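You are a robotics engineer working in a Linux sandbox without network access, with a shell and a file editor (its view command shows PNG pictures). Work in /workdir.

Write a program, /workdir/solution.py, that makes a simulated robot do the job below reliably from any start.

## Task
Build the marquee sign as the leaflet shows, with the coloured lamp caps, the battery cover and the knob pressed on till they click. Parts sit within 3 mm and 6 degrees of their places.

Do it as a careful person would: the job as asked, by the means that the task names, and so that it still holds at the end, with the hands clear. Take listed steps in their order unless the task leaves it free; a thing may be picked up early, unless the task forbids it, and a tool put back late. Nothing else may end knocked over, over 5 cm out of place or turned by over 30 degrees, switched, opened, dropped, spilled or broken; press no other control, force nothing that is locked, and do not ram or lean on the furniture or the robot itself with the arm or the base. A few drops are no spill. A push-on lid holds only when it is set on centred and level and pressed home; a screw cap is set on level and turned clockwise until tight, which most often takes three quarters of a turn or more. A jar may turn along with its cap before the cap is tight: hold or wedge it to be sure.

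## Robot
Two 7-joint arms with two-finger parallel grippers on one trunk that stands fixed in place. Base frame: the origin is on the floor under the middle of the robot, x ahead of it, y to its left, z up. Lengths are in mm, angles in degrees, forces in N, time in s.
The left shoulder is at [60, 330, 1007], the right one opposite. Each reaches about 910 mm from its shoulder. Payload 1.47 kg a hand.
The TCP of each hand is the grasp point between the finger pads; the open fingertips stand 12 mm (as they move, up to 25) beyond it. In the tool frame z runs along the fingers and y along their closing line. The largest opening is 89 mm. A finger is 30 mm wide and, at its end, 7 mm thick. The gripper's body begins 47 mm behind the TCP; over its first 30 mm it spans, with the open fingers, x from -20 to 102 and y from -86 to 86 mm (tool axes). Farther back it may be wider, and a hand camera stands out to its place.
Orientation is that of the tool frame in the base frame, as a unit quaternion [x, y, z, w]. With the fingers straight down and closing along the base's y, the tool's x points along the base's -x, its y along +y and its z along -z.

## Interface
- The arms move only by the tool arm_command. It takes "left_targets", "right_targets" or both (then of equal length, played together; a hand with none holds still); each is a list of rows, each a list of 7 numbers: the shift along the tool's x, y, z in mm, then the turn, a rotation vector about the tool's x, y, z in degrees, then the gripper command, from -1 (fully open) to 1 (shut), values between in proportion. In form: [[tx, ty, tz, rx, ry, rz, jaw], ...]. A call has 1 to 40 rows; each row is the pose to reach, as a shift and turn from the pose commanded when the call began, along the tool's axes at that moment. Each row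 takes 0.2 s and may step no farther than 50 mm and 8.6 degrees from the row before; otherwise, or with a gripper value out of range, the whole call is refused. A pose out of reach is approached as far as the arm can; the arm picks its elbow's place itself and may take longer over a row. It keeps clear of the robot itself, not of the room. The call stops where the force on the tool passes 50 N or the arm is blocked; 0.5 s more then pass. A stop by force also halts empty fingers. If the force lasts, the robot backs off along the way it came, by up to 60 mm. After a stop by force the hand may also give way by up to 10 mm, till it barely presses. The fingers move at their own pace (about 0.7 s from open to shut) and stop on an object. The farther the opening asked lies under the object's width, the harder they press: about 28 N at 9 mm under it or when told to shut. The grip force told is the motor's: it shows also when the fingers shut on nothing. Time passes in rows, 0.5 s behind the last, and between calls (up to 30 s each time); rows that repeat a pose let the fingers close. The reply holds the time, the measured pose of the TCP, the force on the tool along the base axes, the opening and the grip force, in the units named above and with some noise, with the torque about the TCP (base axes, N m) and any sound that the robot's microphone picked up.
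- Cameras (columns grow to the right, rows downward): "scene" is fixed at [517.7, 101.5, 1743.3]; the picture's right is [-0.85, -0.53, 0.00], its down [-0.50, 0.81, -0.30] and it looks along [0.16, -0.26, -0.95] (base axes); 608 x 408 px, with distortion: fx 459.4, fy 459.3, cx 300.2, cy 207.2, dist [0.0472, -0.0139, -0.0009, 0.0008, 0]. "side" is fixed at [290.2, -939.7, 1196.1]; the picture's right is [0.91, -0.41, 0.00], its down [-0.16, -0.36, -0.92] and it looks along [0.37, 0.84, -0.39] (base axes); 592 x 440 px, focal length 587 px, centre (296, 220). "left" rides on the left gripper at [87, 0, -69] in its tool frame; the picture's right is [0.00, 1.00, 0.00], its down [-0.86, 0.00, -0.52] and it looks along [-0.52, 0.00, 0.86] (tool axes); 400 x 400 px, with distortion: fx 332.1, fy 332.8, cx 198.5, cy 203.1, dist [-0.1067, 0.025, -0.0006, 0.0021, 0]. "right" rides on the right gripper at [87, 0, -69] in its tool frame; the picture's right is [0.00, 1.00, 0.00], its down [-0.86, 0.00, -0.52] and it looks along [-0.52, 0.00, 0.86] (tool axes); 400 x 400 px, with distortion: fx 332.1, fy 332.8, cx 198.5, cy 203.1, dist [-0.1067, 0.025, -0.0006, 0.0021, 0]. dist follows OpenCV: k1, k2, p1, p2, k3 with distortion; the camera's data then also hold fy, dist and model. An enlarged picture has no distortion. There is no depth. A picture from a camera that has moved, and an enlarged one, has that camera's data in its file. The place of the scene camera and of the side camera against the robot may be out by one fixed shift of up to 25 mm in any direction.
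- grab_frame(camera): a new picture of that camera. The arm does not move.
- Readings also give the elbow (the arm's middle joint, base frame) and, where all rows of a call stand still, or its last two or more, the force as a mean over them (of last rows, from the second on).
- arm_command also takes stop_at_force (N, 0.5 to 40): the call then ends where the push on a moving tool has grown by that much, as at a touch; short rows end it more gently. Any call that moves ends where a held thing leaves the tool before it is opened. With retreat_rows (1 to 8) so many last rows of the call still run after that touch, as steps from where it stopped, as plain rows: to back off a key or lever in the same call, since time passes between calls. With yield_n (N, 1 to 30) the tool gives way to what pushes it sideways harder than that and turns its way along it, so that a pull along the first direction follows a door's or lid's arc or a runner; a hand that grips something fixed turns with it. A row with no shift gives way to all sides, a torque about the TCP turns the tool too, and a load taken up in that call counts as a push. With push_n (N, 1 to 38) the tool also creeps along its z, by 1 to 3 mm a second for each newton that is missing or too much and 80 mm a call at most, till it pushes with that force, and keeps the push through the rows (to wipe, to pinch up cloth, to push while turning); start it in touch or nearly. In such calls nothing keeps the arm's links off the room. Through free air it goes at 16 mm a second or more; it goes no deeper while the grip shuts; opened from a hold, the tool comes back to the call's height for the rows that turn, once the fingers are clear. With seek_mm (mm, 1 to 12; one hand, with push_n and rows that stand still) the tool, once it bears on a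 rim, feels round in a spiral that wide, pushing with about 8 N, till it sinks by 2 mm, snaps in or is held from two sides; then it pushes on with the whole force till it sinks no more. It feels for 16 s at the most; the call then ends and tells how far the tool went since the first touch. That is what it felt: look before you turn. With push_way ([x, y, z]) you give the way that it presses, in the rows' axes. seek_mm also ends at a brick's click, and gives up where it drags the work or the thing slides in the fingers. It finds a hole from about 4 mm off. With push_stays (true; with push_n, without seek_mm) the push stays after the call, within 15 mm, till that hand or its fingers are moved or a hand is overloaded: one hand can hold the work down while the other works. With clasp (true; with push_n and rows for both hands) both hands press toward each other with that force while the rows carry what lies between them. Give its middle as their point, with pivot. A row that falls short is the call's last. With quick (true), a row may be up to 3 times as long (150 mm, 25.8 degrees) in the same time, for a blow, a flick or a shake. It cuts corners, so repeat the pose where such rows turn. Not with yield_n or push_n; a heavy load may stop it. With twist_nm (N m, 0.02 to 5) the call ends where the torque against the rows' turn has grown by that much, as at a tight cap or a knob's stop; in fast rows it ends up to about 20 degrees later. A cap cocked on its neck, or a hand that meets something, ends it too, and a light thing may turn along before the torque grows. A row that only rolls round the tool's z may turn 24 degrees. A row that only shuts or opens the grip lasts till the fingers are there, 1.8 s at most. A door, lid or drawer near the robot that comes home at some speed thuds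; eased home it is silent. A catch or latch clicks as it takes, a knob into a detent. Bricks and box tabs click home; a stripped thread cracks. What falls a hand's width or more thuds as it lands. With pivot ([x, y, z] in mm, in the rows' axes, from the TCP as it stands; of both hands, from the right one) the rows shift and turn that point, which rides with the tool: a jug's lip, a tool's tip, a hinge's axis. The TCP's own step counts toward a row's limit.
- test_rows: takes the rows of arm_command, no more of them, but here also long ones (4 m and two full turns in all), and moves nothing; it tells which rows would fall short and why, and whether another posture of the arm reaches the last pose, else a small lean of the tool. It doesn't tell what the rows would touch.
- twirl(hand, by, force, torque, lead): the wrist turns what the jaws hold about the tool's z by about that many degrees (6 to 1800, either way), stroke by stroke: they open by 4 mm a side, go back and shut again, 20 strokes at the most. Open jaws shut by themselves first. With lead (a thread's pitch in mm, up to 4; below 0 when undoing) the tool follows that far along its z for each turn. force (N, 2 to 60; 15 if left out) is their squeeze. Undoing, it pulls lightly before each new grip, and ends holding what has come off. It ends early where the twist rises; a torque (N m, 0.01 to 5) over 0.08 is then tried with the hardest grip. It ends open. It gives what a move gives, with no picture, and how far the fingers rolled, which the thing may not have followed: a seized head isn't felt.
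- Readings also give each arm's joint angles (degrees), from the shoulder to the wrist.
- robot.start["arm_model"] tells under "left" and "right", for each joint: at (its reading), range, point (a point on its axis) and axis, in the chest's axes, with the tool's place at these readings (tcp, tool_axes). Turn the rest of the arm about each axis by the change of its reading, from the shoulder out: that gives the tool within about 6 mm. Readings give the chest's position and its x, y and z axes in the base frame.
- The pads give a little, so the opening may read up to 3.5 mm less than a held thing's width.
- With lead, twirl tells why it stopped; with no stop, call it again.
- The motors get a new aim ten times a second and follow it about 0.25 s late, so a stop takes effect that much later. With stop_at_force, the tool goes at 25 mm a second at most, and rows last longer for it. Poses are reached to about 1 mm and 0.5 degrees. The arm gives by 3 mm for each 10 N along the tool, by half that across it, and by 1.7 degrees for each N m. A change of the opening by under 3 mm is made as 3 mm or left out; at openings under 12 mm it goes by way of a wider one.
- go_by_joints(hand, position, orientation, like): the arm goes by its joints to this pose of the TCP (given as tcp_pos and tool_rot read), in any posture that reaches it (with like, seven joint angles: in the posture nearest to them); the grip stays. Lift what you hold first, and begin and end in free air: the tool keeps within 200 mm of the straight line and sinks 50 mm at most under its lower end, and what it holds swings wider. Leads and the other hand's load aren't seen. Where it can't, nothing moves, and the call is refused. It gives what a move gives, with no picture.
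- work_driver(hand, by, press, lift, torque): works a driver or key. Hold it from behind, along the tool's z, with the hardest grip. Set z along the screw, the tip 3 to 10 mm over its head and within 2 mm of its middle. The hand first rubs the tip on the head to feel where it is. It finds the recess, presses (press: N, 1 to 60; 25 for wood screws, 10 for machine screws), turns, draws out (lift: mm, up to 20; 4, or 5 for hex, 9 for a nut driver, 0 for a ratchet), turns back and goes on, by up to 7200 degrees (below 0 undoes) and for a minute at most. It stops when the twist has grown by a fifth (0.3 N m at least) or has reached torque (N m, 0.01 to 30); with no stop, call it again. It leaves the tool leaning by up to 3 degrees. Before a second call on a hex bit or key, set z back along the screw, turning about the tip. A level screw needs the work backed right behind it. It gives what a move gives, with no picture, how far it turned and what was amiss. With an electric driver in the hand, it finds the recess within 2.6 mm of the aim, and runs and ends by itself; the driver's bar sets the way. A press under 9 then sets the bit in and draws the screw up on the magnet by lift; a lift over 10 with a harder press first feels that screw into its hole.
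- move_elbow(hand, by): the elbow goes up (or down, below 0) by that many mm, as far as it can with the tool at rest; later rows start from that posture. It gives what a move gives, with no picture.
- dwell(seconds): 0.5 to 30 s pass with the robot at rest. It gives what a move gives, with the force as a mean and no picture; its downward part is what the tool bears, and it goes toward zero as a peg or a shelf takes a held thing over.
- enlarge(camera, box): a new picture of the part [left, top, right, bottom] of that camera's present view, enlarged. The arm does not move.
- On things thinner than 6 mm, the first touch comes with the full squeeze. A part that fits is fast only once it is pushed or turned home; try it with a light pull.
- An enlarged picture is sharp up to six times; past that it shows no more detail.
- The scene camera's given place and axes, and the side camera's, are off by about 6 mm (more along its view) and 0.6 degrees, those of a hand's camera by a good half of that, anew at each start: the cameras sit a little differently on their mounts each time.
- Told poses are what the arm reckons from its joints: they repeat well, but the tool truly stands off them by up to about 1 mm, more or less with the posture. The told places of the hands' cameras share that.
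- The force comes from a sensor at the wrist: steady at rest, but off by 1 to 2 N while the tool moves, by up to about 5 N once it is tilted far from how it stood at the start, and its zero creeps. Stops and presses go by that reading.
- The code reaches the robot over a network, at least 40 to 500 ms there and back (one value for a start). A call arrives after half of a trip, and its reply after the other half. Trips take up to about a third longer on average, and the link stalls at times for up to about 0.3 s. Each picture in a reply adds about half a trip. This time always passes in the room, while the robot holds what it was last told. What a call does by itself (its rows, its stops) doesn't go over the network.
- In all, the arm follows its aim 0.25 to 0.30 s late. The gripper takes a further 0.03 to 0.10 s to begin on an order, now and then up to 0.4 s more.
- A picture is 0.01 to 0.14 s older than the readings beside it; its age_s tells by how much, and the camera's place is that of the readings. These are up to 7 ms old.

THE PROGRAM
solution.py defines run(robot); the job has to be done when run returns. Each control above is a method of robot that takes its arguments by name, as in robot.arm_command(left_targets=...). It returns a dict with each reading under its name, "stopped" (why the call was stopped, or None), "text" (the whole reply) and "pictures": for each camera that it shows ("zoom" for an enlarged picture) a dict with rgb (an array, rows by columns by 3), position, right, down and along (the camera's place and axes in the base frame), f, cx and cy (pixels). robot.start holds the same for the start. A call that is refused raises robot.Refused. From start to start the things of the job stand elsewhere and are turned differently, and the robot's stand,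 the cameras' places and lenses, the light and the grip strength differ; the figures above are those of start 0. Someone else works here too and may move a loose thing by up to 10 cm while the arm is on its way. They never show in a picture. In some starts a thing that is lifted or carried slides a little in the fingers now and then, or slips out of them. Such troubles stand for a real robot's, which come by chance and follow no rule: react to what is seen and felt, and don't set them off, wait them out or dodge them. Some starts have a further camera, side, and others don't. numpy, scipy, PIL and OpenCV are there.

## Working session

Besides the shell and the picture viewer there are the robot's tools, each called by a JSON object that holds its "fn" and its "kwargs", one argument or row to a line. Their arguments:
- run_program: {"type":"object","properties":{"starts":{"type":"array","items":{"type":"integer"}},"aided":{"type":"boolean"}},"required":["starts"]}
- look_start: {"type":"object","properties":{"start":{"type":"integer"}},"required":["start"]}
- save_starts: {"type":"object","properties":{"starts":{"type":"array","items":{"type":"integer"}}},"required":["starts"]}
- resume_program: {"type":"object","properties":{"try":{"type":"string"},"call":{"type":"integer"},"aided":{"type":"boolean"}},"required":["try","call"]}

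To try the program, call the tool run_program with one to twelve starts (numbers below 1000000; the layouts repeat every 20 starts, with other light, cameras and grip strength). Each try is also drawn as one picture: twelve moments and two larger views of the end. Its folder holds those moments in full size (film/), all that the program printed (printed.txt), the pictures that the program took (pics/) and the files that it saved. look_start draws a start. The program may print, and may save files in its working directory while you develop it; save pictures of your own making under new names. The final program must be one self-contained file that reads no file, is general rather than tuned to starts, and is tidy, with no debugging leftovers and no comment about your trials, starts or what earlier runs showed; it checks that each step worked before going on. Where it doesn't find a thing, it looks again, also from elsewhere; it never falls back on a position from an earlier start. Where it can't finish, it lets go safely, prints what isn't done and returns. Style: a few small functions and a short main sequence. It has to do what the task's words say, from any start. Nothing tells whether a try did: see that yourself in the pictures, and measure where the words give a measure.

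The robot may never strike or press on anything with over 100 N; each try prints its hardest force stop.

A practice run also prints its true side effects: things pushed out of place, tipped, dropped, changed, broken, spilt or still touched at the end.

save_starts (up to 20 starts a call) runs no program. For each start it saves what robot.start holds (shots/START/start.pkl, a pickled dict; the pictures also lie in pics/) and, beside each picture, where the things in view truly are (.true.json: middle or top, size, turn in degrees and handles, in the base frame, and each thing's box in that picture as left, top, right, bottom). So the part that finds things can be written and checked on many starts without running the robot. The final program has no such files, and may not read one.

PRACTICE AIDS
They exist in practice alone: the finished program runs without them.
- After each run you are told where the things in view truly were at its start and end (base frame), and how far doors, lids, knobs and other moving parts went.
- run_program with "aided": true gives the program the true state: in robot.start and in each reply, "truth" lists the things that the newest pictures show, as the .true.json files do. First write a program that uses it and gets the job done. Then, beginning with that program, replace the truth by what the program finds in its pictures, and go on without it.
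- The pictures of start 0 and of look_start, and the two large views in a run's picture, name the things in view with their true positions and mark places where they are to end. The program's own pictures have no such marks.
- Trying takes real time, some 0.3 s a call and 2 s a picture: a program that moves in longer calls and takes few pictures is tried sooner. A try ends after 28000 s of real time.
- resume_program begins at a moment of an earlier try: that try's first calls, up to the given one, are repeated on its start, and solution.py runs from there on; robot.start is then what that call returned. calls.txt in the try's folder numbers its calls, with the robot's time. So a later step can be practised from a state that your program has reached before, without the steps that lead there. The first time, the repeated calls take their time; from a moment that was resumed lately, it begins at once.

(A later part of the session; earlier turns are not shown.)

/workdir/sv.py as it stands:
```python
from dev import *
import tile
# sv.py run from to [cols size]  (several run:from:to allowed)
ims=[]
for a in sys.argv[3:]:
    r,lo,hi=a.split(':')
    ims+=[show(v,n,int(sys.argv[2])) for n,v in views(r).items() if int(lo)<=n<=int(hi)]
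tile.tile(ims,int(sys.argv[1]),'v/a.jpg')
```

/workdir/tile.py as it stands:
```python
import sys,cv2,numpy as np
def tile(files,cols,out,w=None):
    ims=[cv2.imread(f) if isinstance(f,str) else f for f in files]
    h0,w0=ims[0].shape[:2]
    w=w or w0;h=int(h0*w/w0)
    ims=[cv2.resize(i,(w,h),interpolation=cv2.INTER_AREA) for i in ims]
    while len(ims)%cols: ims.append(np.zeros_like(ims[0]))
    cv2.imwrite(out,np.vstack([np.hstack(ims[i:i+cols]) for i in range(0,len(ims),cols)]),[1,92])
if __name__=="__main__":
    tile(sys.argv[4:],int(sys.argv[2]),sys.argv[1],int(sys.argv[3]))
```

```bash
cd /workdir; tail -qn1 runs/012*/log.txt; sed -n 1,75p runs/012_start6/log.txt | cut -c1-220
```

```text
[738 1026s] wall 1872 from 13:42:18 cpu 72 views 146
[624 832s] wall 1464 from 13:42:16 cpu 28 views 105
[651 1012s] wall 1963 from 13:42:18 cpu 29 views 102
[371 715s] wall 1597 from 13:42:16 cpu 40 views 69
[275 461s] wall 544 from 13:42:47 cpu 85 views 95
[639 1029s] wall 1965 from 13:42:47 cpu 43 views 111
[4 9s]    fit find_board board [762.3, -176.9, 764.9] yaw -89.8 tilt 0.0 ag 0.95 ev 334 d [0.1, 1.4, -3.5] 
[4 9s] board [762.3, -176.9, 764.9] yaw -89.8 tilt 0.0
[8 21s]    touch feel [761.3, -168.2, 792.4] above aim 10.7 [0.5, 0.5, 0.7] 0.0
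[8 21s]    feel -1.3
[17 32s] calib right [1.55, -0.12, 1.22, -0.05, 0.18, 0.0] [762.4, -179.7, 763.5] yaw -89.8 tilt 0.0
[19 35s] survey right [663.0, -430.0, 744.0] letter R 796,-483 0.86; green cap 626,-331 1.00; blue cap 625,-270 1.00; battery cover 654,-521 1.00; battery pack 659,-445 0.98; yellow cap 570,-301 0.98; blue cap 570,-361 0
[21 39s] survey right [602.0, -180.0, 744.0] letter R 796,-483 0.86; battery cover 654,-521 1.00; yellow cap 570,-121 1.00; yellow cap 627,-211 1.00; yellow cap 570,-0 1.00; yellow cap 626,-30 1.00; green cap 570,-61 1.0
[30 54s] calib left [0.47, -2.56, -7.9, 0.21, -0.08, 0.0] [763.0, -180.2, 763.5] yaw -89.8 tilt 0.0
[32 57s] survey left [662.0, 89.0, 744.0] letter R 796,-483 0.86; battery cover 654,-521 1.00; yellow cap 570,-121 1.00; yellow cap 627,-211 1.00; green cap 627,-151 1.00; green cap 571,-241 1.00; blue cap 570,-181 1.00;
[37 66s]    locate letter R [794.2, -483.9, 744.5] yaw -89.7 tilt 1.5 ag 0.88 ev 188 [('letter r', 795.0, -484.0, 752.0, -90.0, 0)]
[37 66s]    locate letter A [796.1, -473.7, 765.1] yaw 60.3 tilt 15.7 ag 0.12 ev -152 [('letter r', 795.0, -484.0, 752.0, -90.0, 0)]
[37 66s]    locate letter B [794.1, -481.7, 744.7] yaw -90.2 tilt 0.6 ag 0.65 ev 78 [('letter r', 795.0, -484.0, 752.0, -90.0, 0)]
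[37 66s]    fit righted letter R [794.2, -483.7, 743.5] yaw -90.0 tilt 0.0 ag 0.84 ev 168 d [-0.1, -0.0, 0.0] [('letter r', 795.0, -484.0, 752.0, -90.0, 0)]
[37 66s] letter R FOUND [794.2, -483.7, 743.5] yaw -90.0 tilt 0.0 [('letter r', 795.0, -484.0, 752.0, -90.0, 0)]
[37 66s]    plan seatings ('right', '[752.3, -447.8, 774.1] h 0 l 42')
[40 72s]    fit pick letter R [794.2, -483.4, 743.5] yaw -89.8 tilt 0.0 ag 0.97 ev 124 d [-0.0, 0.3, 0.0] [('letter r', 795.0, -484.0, 752.0, -90.0, 0)]
[44 79s]    picked 24.0
[46 82s]    fit align letter R [728.9, -241.1, 833.3] yaw -89.9 tilt 0.1 ag 0.96 ev 96 d [-0.0, 0.2, -0.0] [('letter r', 729.0, -241.0, 842.0, -90.0, 0)]
[46 82s]    fit align board [762.0, -179.6, 763.5] yaw -90.0 tilt 0.0 ag 0.74 ev 52 d [-1.0, 0.6, 0.0] 
[49 90s]    touch set_down [720.7, -204.9, 794.6] above aim 4.7 [0.4, 1.2, 0.5] 24.0
[50 91s]    released [719.7, -204.0, 794.3] h 0 l 42 [27.0, 42.0, -10.0, 111.0, 32.0, -14.0, -13.0]
[54 99s]    touch feel [762.6, -234.1, 808.4] above aim 15.0 [0.5, 0.9, 1.1] 0.0
[54 99s]    feel 0.0
[54 99s] DONE letter R
[59 105s]    locate letter A [626.9, 119.2, 742.9] yaw -89.8 tilt 0.6 ag 0.92 ev 194 [('letter a', 627.0, 120.0, 752.0, -90.0, 0)]
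[59 105s]    locate letter B [602.1, 125.2, 751.9] yaw 104.5 tilt 10.8 ag 0.30 ev -94 []
[59 105s]    fit righted letter A [626.9, 119.3, 743.5] yaw -89.8 tilt 0.0 ag 0.91 ev 189 d [0.1, -0.0, 0.0] [('letter a', 627.0, 120.0, 752.0, -90.0, 0)]
[59 105s] letter A FOUND [626.9, 119.3, 743.5] yaw -89.8 tilt 0.0 [('letter a', 627.0, 120.0, 752.0, -90.0, 0)]
[59 105s]    plan seatings ('left', '[566.4, 156.5, 774.9] h -15 l 31')
[64 116s]    fit pick letter A [626.9, 119.0, 743.5] yaw -90.2 tilt 0.0 ag 0.94 ev 109 d [0.0, -0.3, 0.0] [('letter a', 627.0, 120.0, 752.0, -90.0, 0)]
[68 124s]    picked 24.0
[70 126s]    fit align letter A [727.9, -123.7, 832.5] yaw -90.3 tilt 0.5 ag 0.90 ev 76 d [-0.2, -1.0, 0.6] [('letter a', 728.0, -123.0, 841.0, -90.0, 0)]
[70 126s]    fit align board [762.4, -180.3, 763.5] yaw -90.2 tilt 0.0 ag 0.85 ev 97 d [0.4, -0.7, 0.0] 
[73 133s]    touch set_down [702.2, -94.4, 795.6] above aim 4.1 [-0.5, 0.3, 0.5] 24.0
[74 134s]    released [701.4, -93.6, 795.7] h -15 l 31 [31.0, 55.0, 4.0, 73.0, -31.0, 25.0, 44.0]
[81 143s]   !! feel the arm does not get there
[81 143s] PRINT retry letter A the arm does not get there
[84 146s] survey left [755.0, -143.0, 744.0] battery cover 654,-521 1.00; yellow cap 627,-211 1.00; green cap 571,-241 1.00; blue cap 570,-181 1.00; yellow cap 570,-120 1.00; green cap 570,-60 1.00; battery pack 659,-445
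[88 152s]    locate letter A [772.2, -127.1, 776.8] yaw 121.4 tilt 25.6 ag 0.34 ev -68 [('letter a', 763.0, -131.0, 772.0, -90.0, 0)]
[88 152s]    locate letter B [743.9, -139.8, 765.0] yaw -104.8 tilt 0.9 ag 0.34 ev -72 [('letter a', 763.0, -131.0, 772.0, -90.0, 0)]
[92 161s] survey right [802.0, -180.0, 744.0] battery cover 654,-521 1.00; green cap 571,-241 1.00; blue cap 570,-181 1.00; yellow cap 570,-120 1.00; green cap 570,-60 1.00; green cap 627,-331 1.00; blue cap 626,-92 1.00
[96 168s]    locate letter A [767.7, -131.0, 762.6] yaw 120.3 tilt 5.1 ag 0.33 ev -77 [('letter a', 763.0, -131.0, 772.0, -90.0, 0)]
[96 168s]    locate letter B [769.9, -145.8, 786.8] yaw -103.9 tilt 33.1 ag 0.35 ev -64 [('letter a', 763.0, -131.0, 772.0, -90.0, 0)]
[98 171s] survey right [602.0, -180.0, 744.0] letter A 764,-130 0.91; battery cover 654,-521 1.00; yellow cap 570,-121 1.00; yellow cap 626,-30 1.00; yellow cap 627,-211 1.00; yellow cap 570,-1 1.00; green cap 570,-61 1.
[102 177s]    locate letter A [763.0, -131.8, 764.0] yaw -89.7 tilt 0.3 ag 0.92 ev 183 [('letter a', 763.0, -131.0, 772.0, -90.0, 0)]
[102 177s]    locate letter B [755.4, -144.4, 778.5] yaw -104.6 tilt 20.6 ag 0.38 ev -55 [('letter a', 763.0, -131.0, 772.0, -90.0, 0)]
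[102 177s]    fit righted letter A [763.0, -131.8, 763.5] yaw -89.7 tilt 0.0 ag 0.91 ev 178 d [0.0, 0.1, 0.0] [('letter a', 763.0, -131.0, 772.0, -90.0, 0)]
[102 177s] letter A FOUND [763.0, -131.8, 763.5] yaw -89.7 tilt 0.0 [('letter a', 763.0, -131.0, 772.0, -90.0, 0)]
[105 188s]    touch feel [764.4, -151.1, 808.2] above aim 14.8 [0.4, 0.6, 1.2] 0.0
[105 188s]    feel -0.2
[105 188s] DONE letter A
[110 193s]    locate letter B [794.9, 118.9, 743.8] yaw -89.8 tilt 0.2 ag 0.91 ev 214 [('letter b', 795.0, 119.0, 752.0, -90.0, 0)]
[110 193s]    fit righted letter B [794.9, 118.9, 743.5] yaw -89.8 tilt 0.0 ag 0.91 ev 219 d [0.0, -0.0, 0.0] [('letter b', 795.0, 119.0, 752.0, -90.0, 0)]
[110 193s] letter B FOUND [794.9, 118.9, 743.5] yaw -89.8 tilt 0.0 [('letter b', 795.0, 119.0, 752.0, -90.0, 0)]
[110 193s]    plan seatings ('left', '[760.5, 152.0, 776.9] h 0 l 31')
[115 206s]    fit pick letter B [794.7, 118.7, 743.5] yaw -90.1 tilt 0.0 ag 0.94 ev 121 d [-0.3, -0.1, 0.0] [('letter b', 795.0, 119.0, 752.0, -90.0, 0)]
[121 215s]    picked 24.0
[123 218s]    fit align letter B [728.6, -27.5, 831.0] yaw -90.2 tilt 0.4 ag 0.83 ev 73 d [0.0, -0.3, 0.8] [('letter b', 729.0, -27.0, 839.0, -90.0, 0)]
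[123 218s]    fit align board [760.5, -181.5, 763.5] yaw -90.3 tilt 0.0 ag 0.94 ev 44 d [-1.9, -1.2, 0.0] 
[130 230s]    touch set_down [728.2, 4.8, 797.0] above aim 4.3 [-0.2, 0.5, 0.5] 24.0
[131 231s]    released [728.3, 4.9, 797.2] h -0 l 30 [31.0, 51.0, -5.0, 81.0, -26.0, 24.0, 50.0]
[135 238s]    touch feel [761.6, -29.4, 808.4] above aim 15.0 [0.2, 0.1, 0.7] 0.0
[135 238s]    feel 0.0
[135 238s] DONE letter B
[140 244s]    locate yellow cap [626.8, -30.5, 743.9] yaw -0.7 tilt 0.5 ag 0.91 ev 78 [('yellow lam', 627.0, -30.0, 756.0, -90.0, 0)]
[140 244s]    locate knob [624.2, -29.3, 735.3] yaw 6.4 tilt 14.4 ag 0.49 ev -2 [('yellow lam', 627.0, -30.0, 756.0, -90.0, 0)]
[140 244s]    fit righted yellow cap [626.7, -30.6, 743.5] yaw -0.5 tilt 0.0 ag 0.92 ev 80 d [0.0, 0.0, 0.0] [('yellow lam', 627.0, -30.0, 756.0, -90.0, 0)]
[140 244s] yellow cap 1 FOUND [626.7, -30.6, 743.5] yaw -0.5 tilt 0.0 [('yellow lam', 627.0, -30.0, 756.0, -90.0, 0)]
[140 244s]    plan seatings ('left', '[625.4, -29.8, 774.1] h -30 l 31')
[143 250s]    fit pick yellow cap [626.3, -31.3, 743.5] yaw -2.0 tilt 0.0 ag 0.90 ev 38 d [-0.4, -0.7, 0.0] [('yellow lam', 627.0, -30.0, 756.0, -90.0, 0)]
[147 257s]    picked 24.0
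[149 258s]    fit align yellow cap [782.1, 15.8, 833.1] yaw 9.7 tilt 0.0 ag 0.83 ev 32 d [0.8, 0.8, -0.0] [('yellow lam', 782.0, 16.0, 845.0, -80.0, 0)]
[149 258s]    fit align board [761.4, -180.5, 763.5] yaw -90.3 tilt 0.0 ag 0.70 ev 48 d [0.9, 1.0, 0.0] 
[156 267s]    touch set_down [813.4, 5.5, 817.7] above aim 10.7 [0.4, 0.5, 0.6] 24.0
[159 273s]    touch set_down [813.5, 5.3, 812.5] above aim 5.5 [1.6, 2.2, 0.7] 24.0
```

View /workdir/runs/012_start6/film.png

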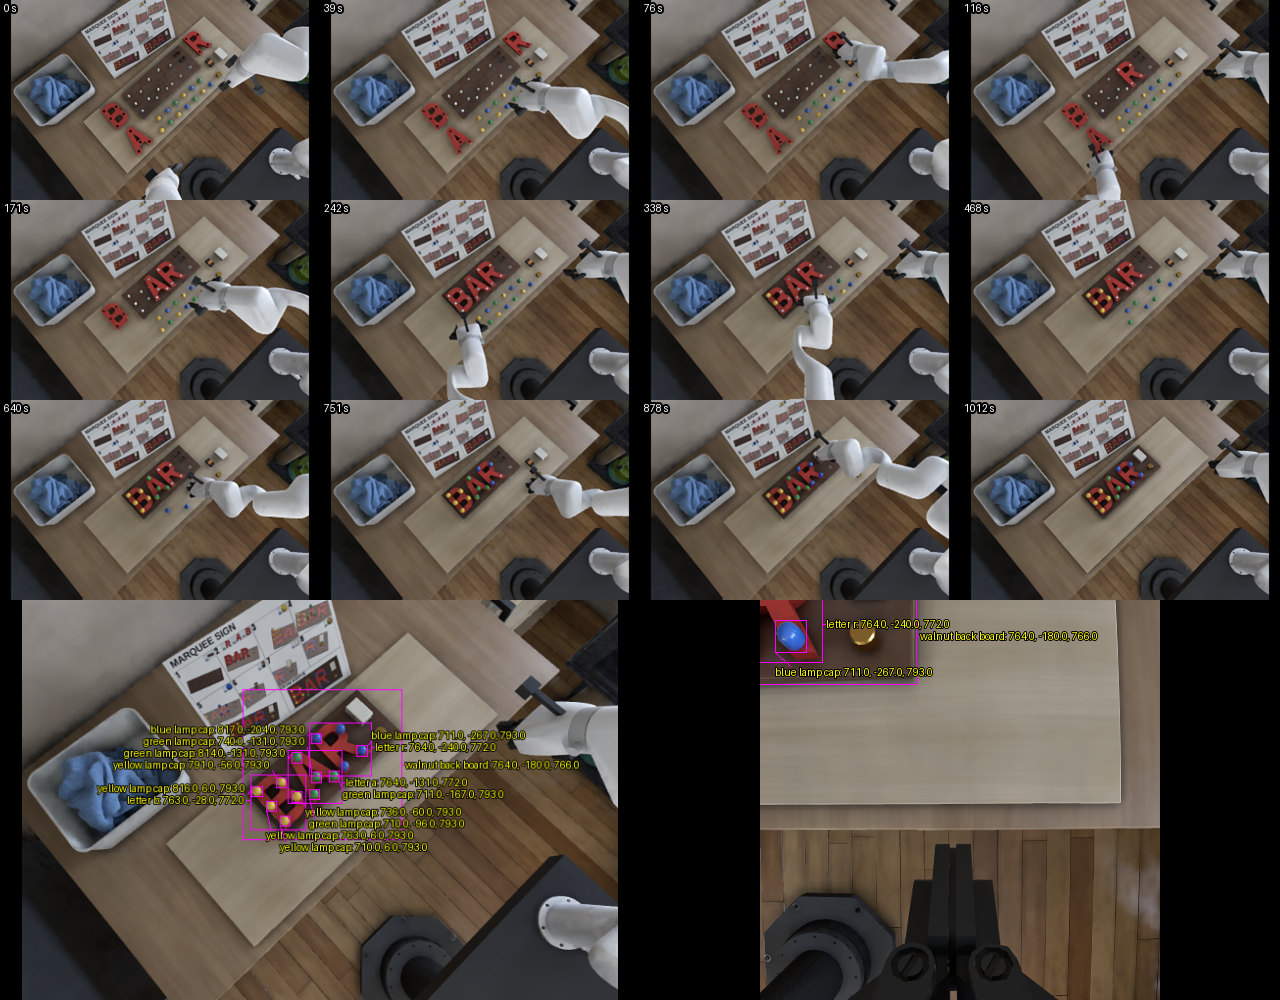

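```bash
cd /workdir; grep -n -m1 -A32 "letter B FOUND" runs/012_start7/log.txt | cut -c1-200; for s in 4 6 10; do echo == $s; grep -A40 "DONE battery cover" runs/012_start$s/log.txt | cut -c1-170 | grep -v survey | head -22; done
```

```text
58:[124 239s] letter B FOUND [796.7, 120.2, 746.7] yaw -90.0 tilt 0.0 [('letter b', 795.0, 119.0, 752.0, -90.0, 0)]
59-[124 239s]    plan seatings ('left', '[762.4, 153.5, 780.1] h -0 l 31')
60-[129 253s]    fit pick letter B [794.9, 118.3, 746.7] yaw -90.3 tilt 0.0 ag 0.96 ev 123 d [-1.8, -1.9, 0.0] [('letter b', 795.0, 119.0, 752.0, -90.0, 0)]
61-[133 260s]    picked 24.1
62-[135 262s]    fit align letter B [729.7, -28.2, 833.7] yaw -89.8 tilt 0.2 ag 0.89 ev 81 d [-0.2, -0.4, -0.5] [('letter b', 730.0, -27.0, 839.0, -90.0, 0)]
63-[135 262s]    fit align board [759.5, -178.4, 766.7] yaw -90.6 tilt 0.0 ag 0.92 ev 41 d [-4.6, 1.2, 0.0] 
64-[138 269s]    touch set_down [728.0, 7.3, 817.2] above aim 20.5 [-0.1, -0.1, 0.5] 24.1
65-[141 275s]    touch set_down [727.8, 7.7, 816.9] above aim 20.2 [-0.2, -0.7, 0.7] 24.1
66-[144 281s]    touch set_down [728.3, 7.6, 816.9] above aim 20.2 [0.3, -0.3, 0.9] 24.1
67-[147 288s]    touch set_down [728.0, 7.0, 806.8] above aim 10.1 [2.3, -3.2, -1.9] 24.1
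68-[148 290s]    released [728.0, 8.0, 808.6] h -1 l 31 [33.0, 49.0, -8.0, 83.0, -23.0, 22.0, 48.0]
69-[152 298s]    touch feel [761.5, -26.3, 808.7] above aim 12.1 [-0.2, 0.2, 0.6] 0.0
70-[152 298s]    feel -2.9
71-[158 308s]    touch feel [761.6, -27.1, 808.7] above aim 12.1 [-0.3, -0.1, 0.6] 0.0
72-[158 308s]    feel -2.9
73-[162 314s]   !! fit_part it does not go home
74-[162 314s] PRINT retry letter B it does not go home
75-[165 317s] survey left [762.0, -27.0, 747.0] battery cover 655,-523 1.00; yellow cap 572,-120 1.00; yellow cap 628,-211 1.00; yellow cap 572,-300 1.00; green cap 628,-151 1.00; green cap 572,-241 1
76-[167 321s] survey left [663.0, 93.0, 747.0] letter B 761,-28 0.91; battery cover 655,-523 1.00; yellow cap 572,-120 1.00; yellow cap 628,-211 1.00; yellow cap 572,-300 1.00; green cap 628,-151 1.00
77-[171 328s]    locate letter B [762.0, -27.3, 767.3] yaw -90.4 tilt 0.3 ag 0.96 ev 228 [('letter b', 762.0, -27.0, 772.0, -90.0, 0)]
78-[171 328s]    fit righted letter B [762.0, -27.4, 766.7] yaw -90.4 tilt 0.0 ag 0.95 ev 222 d [-0.0, -0.0, 0.0] [('letter b', 762.0, -27.0, 772.0, -90.0, 0)]
79-[171 328s] letter B FOUND [762.0, -27.4, 766.7] yaw -90.4 tilt 0.0 [('letter b', 762.0, -27.0, 772.0, -90.0, 0)]
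80-[174 339s]    touch feel [761.7, -26.5, 808.5] above aim 11.9 [-0.1, 0.0, 0.5] 0.0
81-[174 339s]    feel -3.1
82-[181 351s]    touch feel [762.1, -26.4, 808.7] above aim 12.1 [0.1, 0.2, 0.9] 0.0
83-[181 351s]    feel -2.9
84-[185 356s]   !! fit_part it does not go home
85-[185 356s] PRINT retry letter B it does not go home
86-[188 360s] survey left [762.0, -26.0, 747.0] battery cover 655,-523 1.00; yellow cap 572,-120 1.00; yellow cap 628,-211 1.00; yellow cap 572,-300 1.00; green cap 628,-151 1.00; green cap 572,-241 1
87-[190 364s] survey left [663.0, 93.0, 747.0] letter B 761,-27 0.92; battery cover 655,-523 1.00; yellow cap 572,-120 1.00; yellow cap 628,-211 1.00; yellow cap 572,-300 1.00; green cap 628,-151 1.00
88-[194 372s]    locate letter B [762.0, -27.4, 766.7] yaw -90.4 tilt 0.2 ag 0.94 ev 222 [('letter b', 762.0, -27.0, 772.0, -90.0, 0)]
89-[194 372s]    fit righted letter B [762.1, -27.4, 766.7] yaw -90.4 tilt 0.0 ag 0.94 ev 218 d [0.1, -0.0, 0.0] [('letter b', 762.0, -27.0, 772.0, -90.0, 0)]
90-[194 372s] letter B FOUND [762.1, -27.4, 766.7] yaw -90.4 tilt 0.0 [('letter b', 762.0, -27.0, 772.0, -90.0, 0)]
== 4
[573 761s] DONE battery cover
[580 767s]    locate knob [579.4, -434.7, 747.2] yaw -26.5 tilt 20.1 ag 0.92 ev 80 []
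[580 767s] knob FOUND [579.4, -434.7, 747.2] yaw -26.5 tilt 20.1 []
[580 767s]    plan restings ('right', '[579.1, -424.7, 773.3] h -88 l 42')
[583 773s]    fit pick knob [578.7, -433.8, 747.2] yaw -30.2 tilt 20.1 ag 0.71 ev 20 d [-0.7, 0.8, 0.0] []
[588 780s]    picked 27.6
[588 780s]   !! fit_part it has to be laid down and gripped anew
[588 780s] PRINT retry knob it has to be laid down and gripped anew
[591 790s]    touch let_go [624.3, -211.0, 776.9] above aim 9.3 [-0.1, -0.3, 1.8] 27.6
[592 792s]    released [623.5, -211.6, 777.0] h 12 l 31 [12.0, 28.0, 0.0, 130.0, -2.0, -10.0, 1.0]
[599 798s]    locate knob [626.3, -211.4, 742.6] yaw 6.9 tilt 3.5 ag 0.96 ev 88 []
[599 798s]    fit righted knob [626.1, -210.7, 743.5] yaw 6.4 tilt 0.0 ag 0.66 ev 30 d [-0.0, 0.2, 0.0] []
[599 798s] knob FOUND [626.1, -210.7, 743.5] yaw 6.4 tilt 0.0 []
[599 798s]    plan seatings ('right', '[624.5, -211.0, 774.1] h 10 l 31')
[602 802s]    fit pick knob [625.1, -210.1, 743.5] yaw 2.2 tilt 0.0 ag 0.73 ev 22 d [-1.0, 0.6, 0.0] []
[606 808s]    picked 27.6
[608 809s]    fit align knob [677.0, -343.7, 833.1] yaw -0.2 tilt 0.4 ag 0.46 ev -4 d [0.3, -0.6, 0.0] []
[608 809s]    fit align board [761.7, -180.0, 763.5] yaw -90.0 tilt 0.0 ag 0.87 ev 147 d [-0.5, -0.5, 0.0] 
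[611 813s]    touch set_down [709.5, -342.7, 809.0] above aim 14.7 [-0.1, -0.2, 1.1] 27.6
[614 819s]    touch set_down [709.6, -343.1, 799.5] above aim 5.2 [-0.5, -0.1, 2.1] 27.6
[615 820s]    released [709.6, -343.1, 799.5] h 4 l 31 [-6.0, 34.0, 5.0, 113.0, 5.0, 2.0, -11.0]
[619 825s]    touch feel [712.1, -343.0, 816.6] above aim 11.2 [-0.3, -0.2, 2.1] 0.0
== 6
[574 884s] DONE battery cover
[579 890s]    locate knob [578.0, -433.1, 748.1] yaw 2.6 tilt 16.9 ag 0.94 ev 84 []
[579 890s] knob FOUND [578.0, -433.1, 748.1] yaw 2.6 tilt 16.9 []
[579 890s]    plan restings ('right', '[578.4, -432.2, 774.6] h 63 l 31')
[582 896s]    fit pick knob [578.1, -433.9, 748.1] yaw 5.6 tilt 16.9 ag 0.75 ev 24 d [0.2, -0.8, 0.0] []
[587 904s]    picked 27.5
[587 904s]   !! fit_part it has to be laid down and gripped anew
[587 904s] PRINT retry knob it has to be laid down and gripped anew
[590 916s]    touch let_go [570.8, -62.2, 774.5] above aim 6.6 [0.9, 0.5, 1.6] 27.5
[591 918s]    released [570.5, -60.9, 774.9] h 27 l 31 [28.0, 29.0, 0.0, 130.0, 4.0, -10.0, -3.0]
[598 926s]    locate knob [573.0, -61.5, 745.3] yaw 9.2 tilt 3.2 ag 0.97 ev 90 []
[598 926s]    fit righted knob [573.2, -60.8, 743.5] yaw 7.9 tilt 0.0 ag 0.89 ev 74 d [0.0, 0.2, 0.0] []
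[598 926s] knob FOUND [573.2, -60.8, 743.5] yaw 7.9 tilt 0.0 []
[598 926s]    plan seatings ('right', '[571.9, -61.6, 774.1] h 30 l 31')
[601 932s]    fit pick knob [572.0, -60.7, 743.5] yaw 6.5 tilt 0.0 ag 0.73 ev 22 d [-1.2, 0.2, 0.0] []
[607 940s]    picked 27.5
[609 943s]    fit align knob [679.7, -342.3, 834.1] yaw -27.8 tilt 0.2 ag 0.56 ev 6 d [-0.8, -1.4, 0.0] []
[609 943s]    fit align board [761.3, -179.3, 763.5] yaw -89.6 tilt 0.0 ag 0.86 ev 144 d [2.2, 1.5, 0.0] 
[612 947s]    touch set_down [712.0, -341.0, 810.2] above aim 16.1 [0.8, 0.6, 0.9] 27.5
[615 954s]    touch set_down [712.2, -340.9, 810.3] above aim 16.2 [0.7, 0.7, 0.5] 27.5
[618 961s]    touch set_down [711.6, -340.9, 809.9] above aim 15.8 [0.5, 0.8, 1.7] 27.5
[621 966s]    touch set_down [711.9, -340.9, 809.9] above aim 15.8 [0.5, 0.8, 1.1] 27.5
== 10
[683 946s] DONE battery cover
[688 951s]    locate knob [576.8, -434.2, 746.4] yaw 9.2 tilt 19.0 ag 0.91 ev 78 []
[688 951s] knob FOUND [576.8, -434.2, 746.4] yaw 9.2 tilt 19.0 []
[688 951s]    plan restings ('right', '[577.4, -433.0, 773.9] h 62 l 31')
[691 957s]    fit pick knob [577.1, -434.3, 746.4] yaw 12.5 tilt 19.0 ag 0.77 ev 26 d [0.3, -0.1, 0.0] []
[695 962s]    picked 27.5
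[695 962s]   !! fit_part it has to be laid down and gripped anew
[695 962s] PRINT retry knob it has to be laid down and gripped anew
[698 973s]    touch let_go [623.7, -213.5, 775.2] above aim 8.2 [-0.4, 0.4, -0.7] 27.5
[699 975s]    released [622.9, -212.0, 775.3] h 12 l 42 [-31.0, 53.0, 58.0, 127.0, 48.0, -44.0, -69.0]
[706 982s]    locate knob [630.2, -211.6, 744.0] yaw 2.7 tilt 0.0 ag 0.89 ev 74 []
[706 982s]    fit righted knob [630.2, -211.6, 743.3] yaw 0.6 tilt 0.0 ag 0.86 ev 70 d [-0.0, 0.0, 0.0] []
[706 982s] knob FOUND [630.2, -211.6, 743.3] yaw 0.6 tilt 0.0 []
[706 982s]    plan seatings ('right', '[628.7, -211.8, 773.9] h 10 l 31')
[709 986s]    fit pick knob [628.9, -210.5, 743.3] yaw -5.1 tilt 0.0 ag 0.79 ev 28 d [-1.3, 1.0, 0.0] []
[713 992s]    picked 27.2
[715 993s]    fit align knob [678.1, -345.1, 831.6] yaw -8.2 tilt 0.3 ag 0.65 ev 14 d [-0.8, 0.3, 0.0] []
[715 993s]    fit align board [762.0, -179.0, 763.3] yaw -89.6 tilt 0.0 ag 0.84 ev 132 d [3.5, 0.8, 0.0] 
[718 997s]    touch set_down [712.0, -342.6, 809.4] above aim 15.4 [-1.2, 0.5, -0.1] 27.2
[721 1002s]    touch set_down [711.8, -342.6, 809.2] above aim 15.2 [-0.9, 0.5, -0.4] 27.2
[724 1008s]    touch set_down [711.5, -342.7, 799.2] above aim 5.2 [-1.3, 1.0, -0.2] 27.2
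[725 1009s]    released [712.4, -343.0, 798.9] h -0 l 31 [-28.0, 60.0, 55.0, 80.0, 105.0, -43.0, -132.0]
```

```bash
cd /workdir; sed -n 10,60p runs/012_start8/log.txt | cut -c1-190; for s in 4 6 9 10; do echo $s; grep "fit align board" runs/012_start$s/log.txt | awk '{printf "%s%s %s|", $6,$7,$14}'; echo; done
```

```text
[38 65s]    locate letter R [793.6, -484.6, 743.9] yaw -89.6 tilt 1.3 ag 0.85 ev 181 [('letter r', 795.0, -484.0, 752.0, -90.0, 0)]
[38 65s]    locate letter A [790.6, -466.7, 769.0] yaw 68.7 tilt 35.5 ag 0.28 ev -93 [('letter r', 795.0, -484.0, 752.0, -90.0, 0)]
[38 65s]    locate letter B [793.8, -482.3, 744.2] yaw -90.0 tilt 1.2 ag 0.57 ev 38 [('letter r', 795.0, -484.0, 752.0, -90.0, 0)]
[38 65s]    fit righted letter R [793.7, -484.5, 743.0] yaw -89.9 tilt 0.0 ag 0.82 ev 164 d [-0.0, -0.1, 0.0] [('letter r', 795.0, -484.0, 752.0, -90.0, 0)]
[38 65s] letter R FOUND [793.7, -484.5, 743.0] yaw -89.9 tilt 0.0 [('letter r', 795.0, -484.0, 752.0, -90.0, 0)]
[38 65s]    plan seatings ('right', '[751.8, -448.6, 773.6] h 0 l 42')
[41 72s]    fit pick letter R [788.6, -484.8, 743.0] yaw -88.2 tilt 0.0 ag 0.08 ev -110 d [-5.1, -0.3, 0.0] []
[41 72s]   !! pick it is no longer where it was seen
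[41 72s] PRINT retry letter R it is no longer where it was seen
[44 75s] survey right [752.0, -449.0, 743.0] letter R 785,-547 0.90; yellow cap 569,-122 1.00; yellow cap 626,-211 1.00; green cap 626,-151 1.00; green cap 570,-242 1.00; blue cap 570,-182 1
[48 80s]    locate letter R [783.6, -546.1, 743.1] yaw -91.3 tilt 1.4 ag 0.87 ev 190 [('letter r', 785.0, -545.0, 752.0, -92.0, 0)]
[48 80s]    locate letter A [779.9, -528.9, 782.6] yaw 73.8 tilt 10.1 ag 0.17 ev -129 []
[48 80s]    locate letter B [784.0, -543.8, 743.3] yaw -91.7 tilt 1.4 ag 0.52 ev 12 [('letter r', 785.0, -545.0, 752.0, -92.0, 0)]
[48 80s]    fit righted letter R [783.6, -546.1, 743.0] yaw -91.4 tilt 0.0 ag 0.86 ev 186 d [-0.1, -0.1, 0.0] [('letter r', 785.0, -545.0, 752.0, -92.0, 0)]
[48 80s] letter R FOUND [783.6, -546.1, 743.0] yaw -91.4 tilt 0.0 [('letter r', 785.0, -545.0, 752.0, -92.0, 0)]
[48 80s]    plan seatings ('right', '[742.6, -509.1, 773.6] h -1 l 42')
[51 88s]    fit pick letter R [783.9, -545.4, 743.0] yaw -91.1 tilt 0.0 ag 0.96 ev 123 d [0.3, 0.6, 0.0] [('letter r', 785.0, -545.0, 752.0, -92.0, 0)]
[55 93s]    picked 24.1
[57 96s]    fit align letter R [729.4, -240.3, 831.5] yaw -89.4 tilt 0.4 ag 0.94 ev 98 d [-0.3, 1.0, -0.1] [('letter r', 730.0, -240.0, 840.0, -90.0, 0)]
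[57 96s]    fit align board [761.4, -179.0, 763.0] yaw -89.7 tilt 0.0 ag 0.78 ev 64 d [-2.3, 1.1, 0.0] 
[60 102s]    touch set_down [719.4, -205.4, 794.9] above aim 4.5 [-0.5, -0.1, 0.2] 24.1
[61 103s]    released [719.4, -205.5, 794.8] h 0 l 42 [26.0, 41.0, -9.0, 111.0, 35.0, -14.0, -16.0]
[65 110s]    touch feel [761.5, -234.6, 808.3] above aim 15.4 [-0.6, 0.1, 0.5] 0.0
[65 110s]    feel 0.4
[65 110s] DONE letter R
[70 116s]    locate letter A [626.2, 118.4, 745.1] yaw -89.5 tilt 1.1 ag 0.80 ev 138 [('letter a', 627.0, 120.0, 752.0, -90.0, 0)]
[70 116s]    locate letter B [599.7, 110.5, 751.7] yaw -104.7 tilt 7.2 ag 0.37 ev -61 []
[70 116s]    fit righted letter A [626.4, 118.4, 743.0] yaw -89.5 tilt 0.0 ag 0.80 ev 136 d [0.3, 0.1, 0.0] [('letter a', 627.0, 120.0, 752.0, -90.0, 0)]
[70 116s] letter A FOUND [626.4, 118.4, 743.0] yaw -89.5 tilt 0.0 [('letter a', 627.0, 120.0, 752.0, -90.0, 0)]
[70 116s]    plan seatings ('left', '[565.8, 155.3, 774.4] h -14 l 31')
[75 127s]    fit pick letter A [627.0, 119.1, 743.0] yaw -90.3 tilt 0.0 ag 0.94 ev 100 d [0.5, 0.7, 0.0] [('letter a', 627.0, 120.0, 752.0, -90.0, 0)]
[79 133s]    picked 24.1
[81 136s]    fit align letter A [726.9, -122.7, 832.4] yaw -89.6 tilt 0.5 ag 0.90 ev 67 d [0.2, -0.8, 1.0] [('letter a', 727.0, -122.0, 841.0, -89.0, 0)]
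[81 136s]    fit align board [762.8, -180.8, 763.0] yaw -90.2 tilt 0.0 ag 0.87 ev 75 d [1.4, -1.8, 0.0] 
[85 143s]    touch set_down [702.1, -94.1, 794.1] above aim 4.4 [0.6, 1.0, -0.3] 24.1
[86 144s]    released [701.9, -94.4, 793.9] h -15 l 30 [28.0, 56.0, 10.0, 72.0, -37.0, 27.0, 46.0]
[93 152s]   !! feel the arm does not get there
[93 152s] PRINT retry letter A the arm does not get there
[96 155s] survey left [755.0, -143.0, 743.0] yellow cap 626,-211 1.00; green cap 570,-242 1.00; blue cap 570,-182 1.00; green cap 571,-60 1.00; yellow cap 568,-303 1.00; blue cap 569,-364 1.
[100 161s]    locate letter A [763.2, -131.7, 763.2] yaw -90.0 tilt 1.0 ag 0.94 ev 178 [('letter a', 764.0, -131.0, 772.0, -90.0, 0)]
[100 161s]    locate letter B [737.2, -125.4, 766.2] yaw 104.9 tilt 4.0 ag 0.34 ev -70 []
[100 161s]    fit righted letter A [763.2, -131.6, 763.0] yaw -90.1 tilt 0.0 ag 0.93 ev 174 d [0.0, -0.1, -0.0] [('letter a', 764.0, -131.0, 772.0, -90.0, 0)]
[100 161s] letter A FOUND [763.2, -131.6, 763.0] yaw -90.1 tilt 0.0 [('letter a', 764.0, -131.0, 772.0, -90.0, 0)]
[106 170s]   !! feel the arm does not get there
[106 170s] PRINT retry letter A the arm does not get there
[108 172s] survey left [763.0, -132.0, 743.0] yellow cap 626,-211 1.00; green cap 570,-242 1.00; blue cap 570,-182 1.00; green cap 571,-60 1.00; yellow cap 568,-303 1.00; blue cap 569,-364 1
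[111 179s] survey right [803.0, -181.0, 743.0] green cap 570,-242 1.00; blue cap 570,-182 1.00; green cap 571,-60 1.00; yellow cap 568,-303 1.00; blue cap 569,-364 1.00; battery cover 653,-5
[115 184s]    locate letter A [767.1, -132.0, 761.0] yaw 120.4 tilt 4.0 ag 0.31 ev -86 [('letter a', 764.0, -131.0, 772.0, -90.0, 0)]
[115 184s]    locate letter B [769.8, -146.7, 784.5] yaw -102.9 tilt 32.5 ag 0.34 ev -70 [('letter a', 764.0, -131.0, 772.0, -90.0, 0)]
[117 187s] survey right [603.0, -180.0, 743.0] letter A 763,-131 0.88; blue cap 569,-364 1.00; battery cover 653,-524 1.00; yellow cap 569,-122 1.00; yellow cap 568,-2 1.00; yellow cap 626,-
[121 193s]    locate letter A [775.3, -134.9, 759.0] yaw -90.4 tilt 21.1 ag 0.38 ev -57 [('letter a', 764.0, -131.0, 772.0, -90.0, 0)]
4
[762.2,-180.9, 0.71|[763.0,-179.5, 0.84|[761.8,-180.7, 0.96|[762.6,-179.4, 0.69|[763.1,-179.9, 0.84|[763.0,-179.7, 0.75|[763.8,-179.9, 0.88|[763.3,-179.8, 0.87|[762.0,-180.2, 0.76|[761.9,-180.2, 0.83|[762.0,-180.2, 0.91|[762.5,-180.3, 0.93|[762.0,-179.9, 0.83|[761.7,-180.0, 0.81|[762.1,-180.1, 0.94|[762.0,-179.8, 0.88|[761.9,-179.8, 0.78|[762.2,-179.4, 0.82|[761.7,-180.0, 0.87|
6
[762.0,-179.6, 0.74|[762.4,-180.3, 0.85|[760.5,-181.5, 0.94|[761.4,-180.5, 0.70|[762.2,-181.0, 0.82|[761.9,-180.7, 0.76|[762.3,-180.8, 0.89|[762.4,-180.7, 0.87|[762.3,-180.5, 0.80|[762.7,-180.0, 0.83|[763.0,-179.8, 0.89|[762.5,-179.7, 0.90|[762.1,-180.1, 0.80|[761.6,-180.4, 0.86|[762.4,-180.0, 0.94|[762.1,-179.9, 0.84|[761.6,-179.8, 0.86|[759.1,-180.8, 0.71|[761.3,-179.3, 0.86|[761.7,-179.2, 0.86|
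9
[762.9,-179.4, 0.82|[763.6,-178.7, 0.89|[763.6,-179.7, 0.96|[762.9,-179.5, 0.80|[763.8,-179.8, 0.87|[763.3,-179.2, 0.75|[764.2,-179.4, 0.88|[764.0,-179.3, 0.84|[762.3,-179.5, 0.88|[762.9,-179.6, 0.83|[763.2,-179.5, 0.89|[763.3,-179.6, 0.92|[762.9,-179.1, 0.92|[763.2,-179.4, 0.78|[763.3,-179.7, 0.94|[763.5,-179.6, 0.88|[763.7,-179.2, 0.80|[763.6,-178.6, 0.82|[763.2,-179.4, 0.84|
10
[761.3,-179.7, 0.72|[763.1,-180.5, 0.85|[761.1,-182.2, 0.96|[762.0,-180.8, 0.76|[762.4,-181.4, 0.87|[762.5,-180.6, 0.78|[763.1,-181.4, 0.88|[762.8,-181.0, 0.85|[761.2,-180.1, 0.72|[761.0,-179.8, 0.81|[761.1,-180.1, 0.90|[761.4,-180.1, 0.88|[761.3,-179.7, 0.81|[761.2,-179.9, 0.72|[761.3,-179.7, 0.92|[761.4,-179.4, 0.86|[761.3,-179.8, 0.74|[758.5,-179.8, 0.75|[762.0,-179.0, 0.84|
```

```bash
cd /workdir; head -qn8 runs/012_start{4,6,7,8,9,10}/log.txt | grep -v "survey\|^.... ..s. board"| cut -c1-150; grep -A8 "DONE battery pack" runs/012_start6/log.txt | cut -c1-160;  grep "fit align" runs/012_start6/log.txt | tail -6 | cut -c1-100; python3 sv.py 4 400 012_start7:135:135 012_start6:46:46 012_start6:149:149 012_start6:550:565 012_start6:575:609 012_start4:575:580
```

```text
[4 9s]    fit find_board board [761.9, -180.8, 764.5] yaw -90.0 tilt 0.0 ag 0.96 ev 342 d [0.5, 1.3, -4.3] 
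[4 9s] board [761.9, -180.8, 764.5] yaw -90.0 tilt 0.0
[8 20s]    touch feel [762.7, -170.7, 792.4] above aim 11.1 [0.1, -0.5, 1.5] 0.0
[8 20s]    feel -0.9
[17 31s] calib right [-1.13, -1.35, 0.91, -0.11, 0.04, 0.0] [762.6, -179.9, 763.5] yaw -90.0 tilt 0.0
[30 52s] calib left [1.62, -0.86, -7.74, -0.11, -0.34, -0.0] [763.0, -179.7, 763.5] yaw -90.0 tilt 0.0
[4 9s]    fit find_board board [762.3, -176.9, 764.9] yaw -89.8 tilt 0.0 ag 0.95 ev 334 d [0.1, 1.4, -3.5] 
[4 9s] board [762.3, -176.9, 764.9] yaw -89.8 tilt 0.0
[8 21s]    touch feel [761.3, -168.2, 792.4] above aim 10.7 [0.5, 0.5, 0.7] 0.0
[8 21s]    feel -1.3
[17 32s] calib right [1.55, -0.12, 1.22, -0.05, 0.18, 0.0] [762.4, -179.7, 763.5] yaw -89.8 tilt 0.0
[30 54s] calib left [0.47, -2.56, -7.9, 0.21, -0.08, 0.0] [763.0, -180.2, 763.5] yaw -89.8 tilt 0.0
[4 10s]    fit find_board board [762.7, -176.4, 769.5] yaw -90.2 tilt 0.0 ag 0.96 ev 342 d [0.8, 1.2, -4.3] 
[4 10s] board [762.7, -176.4, 769.5] yaw -90.2 tilt 0.0
[10 27s]    touch feel [763.3, -166.5, 795.6] above aim 9.2 [-1.4, 0.5, 0.6] 0.0
[10 27s]    feel -2.8
[19 39s] calib right [2.52, -0.63, 2.42, -0.02, 0.22, -0.0] [764.4, -180.0, 766.7] yaw -90.2 tilt 0.0
[32 66s] calib left [-2.0, 1.7, -5.36, -0.28, 0.06, 0.0] [762.4, -180.4, 766.7] yaw -90.2 tilt 0.0
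[4 9s]    fit find_board board [763.4, -177.6, 763.9] yaw -89.6 tilt 0.0 ag 0.97 ev 352 d [-0.1, 1.2, -2.2] 
[4 9s] board [763.4, -177.6, 763.9] yaw -89.6 tilt 0.0
[9 21s]    touch feel [763.9, -167.9, 791.9] above aim 11.1 [-0.4, 0.2, 0.4] 0.0
[9 21s]    feel -0.9
[18 32s] calib right [2.46, -0.89, 0.47, -0.41, -0.07, -0.0] [762.0, -180.8, 763.0] yaw -89.6 tilt 0.0
[31 54s] calib left [-0.84, 2.55, 2.59, -0.15, -0.08, 0.0] [763.7, -180.1, 763.0] yaw -89.6 tilt 0.0
[4 10s]    fit find_board board [762.8, -176.8, 767.5] yaw -90.2 tilt 0.0 ag 0.97 ev 346 d [0.5, 1.4, -3.8] 
[4 10s] board [762.8, -176.8, 767.5] yaw -90.2 tilt 0.0
[9 24s]    touch feel [763.1, -166.5, 792.6] above aim 8.2 [0.3, 0.3, 0.8] 0.0
[9 24s]    feel -3.8
[18 36s] calib right [1.46, -1.31, 3.15, -0.19, 0.15, 0.01] [763.4, -178.7, 763.7] yaw -90.2 tilt 0.0
[31 62s] calib left [0.32, 0.29, 9.42, 0.02, -0.03, -0.0] [763.0, -178.4, 763.7] yaw -90.2 tilt 0.0
[4 10s]    fit find_board board [761.6, -181.1, 767.1] yaw -90.0 tilt 0.0 ag 0.98 ev 360 d [0.5, 1.2, -3.6] 
[4 10s] board [761.6, -181.1, 767.1] yaw -90.0 tilt 0.0
[8 21s]    touch feel [762.0, -170.5, 792.2] above aim 8.2 [-1.0, -0.1, 0.4] 0.0
[8 21s]    feel -3.8
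[17 30s] calib right [-0.13, 0.04, 3.67, 0.03, -0.06, -0.0] [761.6, -180.0, 763.3] yaw -90.0 tilt 0.0
[30 51s] calib left [0.17, -0.61, -2.03, -0.04, -0.1, -0.0] [762.9, -180.7, 763.3] yaw -90.0 tilt 0.0
[540 831s] DONE battery pack
[545 836s]    locate battery cover [654.0, -519.9, 744.5] yaw 90.1 tilt 0.7 ag 0.97 ev 87 []
[545 836s]    fit righted battery cover [654.0, -523.3, 743.5] yaw 90.1 tilt 0.0 ag 0.59 ev 16 d [0.0, -3.2, 0.0] []
[545 836s] battery cover FOUND [654.0, -523.3, 743.5] yaw 90.1 tilt 0.0 []
[545 836s]    plan seatings ('right', '[652.4, -523.3, 774.1] h 0 l 31')
[548 842s]    fit pick battery cover [654.4, -520.7, 743.5] yaw 90.3 tilt 0.0 ag 0.94 ev 42 d [0.4, 2.6, 0.0] []
[553 850s]    picked 42.0
[555 852s]    fit align battery cover [760.0, -343.6, 832.1] yaw 90.3 tilt 0.2 ag 0.64 ev 11 d [1.0, -0.1, 0.0] []
[555 852s]    fit align board [759.1, -180.8, 763.5] yaw -88.1 tilt 0.0 ag 0.71 ev 37 d [-2.5, -1.0, 0.0] 
[555 852s]    fit align battery cover [760.0, -343.6, 832.1] yaw 90.3 tilt 0.2 ag 0.64 ev 11 d [1.0,
[555 852s]    fit align board [759.1, -180.8, 763.5] yaw -88.1 tilt 0.0 ag 0.71 ev 37 d [-2.5, -1.0,
[609 943s]    fit align knob [679.7, -342.3, 834.1] yaw -27.8 tilt 0.2 ag 0.56 ev 6 d [-0.8, -1.4, 0
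[609 943s]    fit align board [761.3, -179.3, 763.5] yaw -89.6 tilt 0.0 ag 0.86 ev 144 d [2.2, 1.5, 
[629 979s]    fit align knob [678.0, -342.8, 833.3] yaw -19.5 tilt 0.2 ag 0.52 ev 2 d [0.5, 1.3, 0.0
[629 979s]    fit align board [761.7, -179.2, 763.5] yaw -89.4 tilt 0.0 ag 0.86 ev 143 d [0.4, 0.1, 
```

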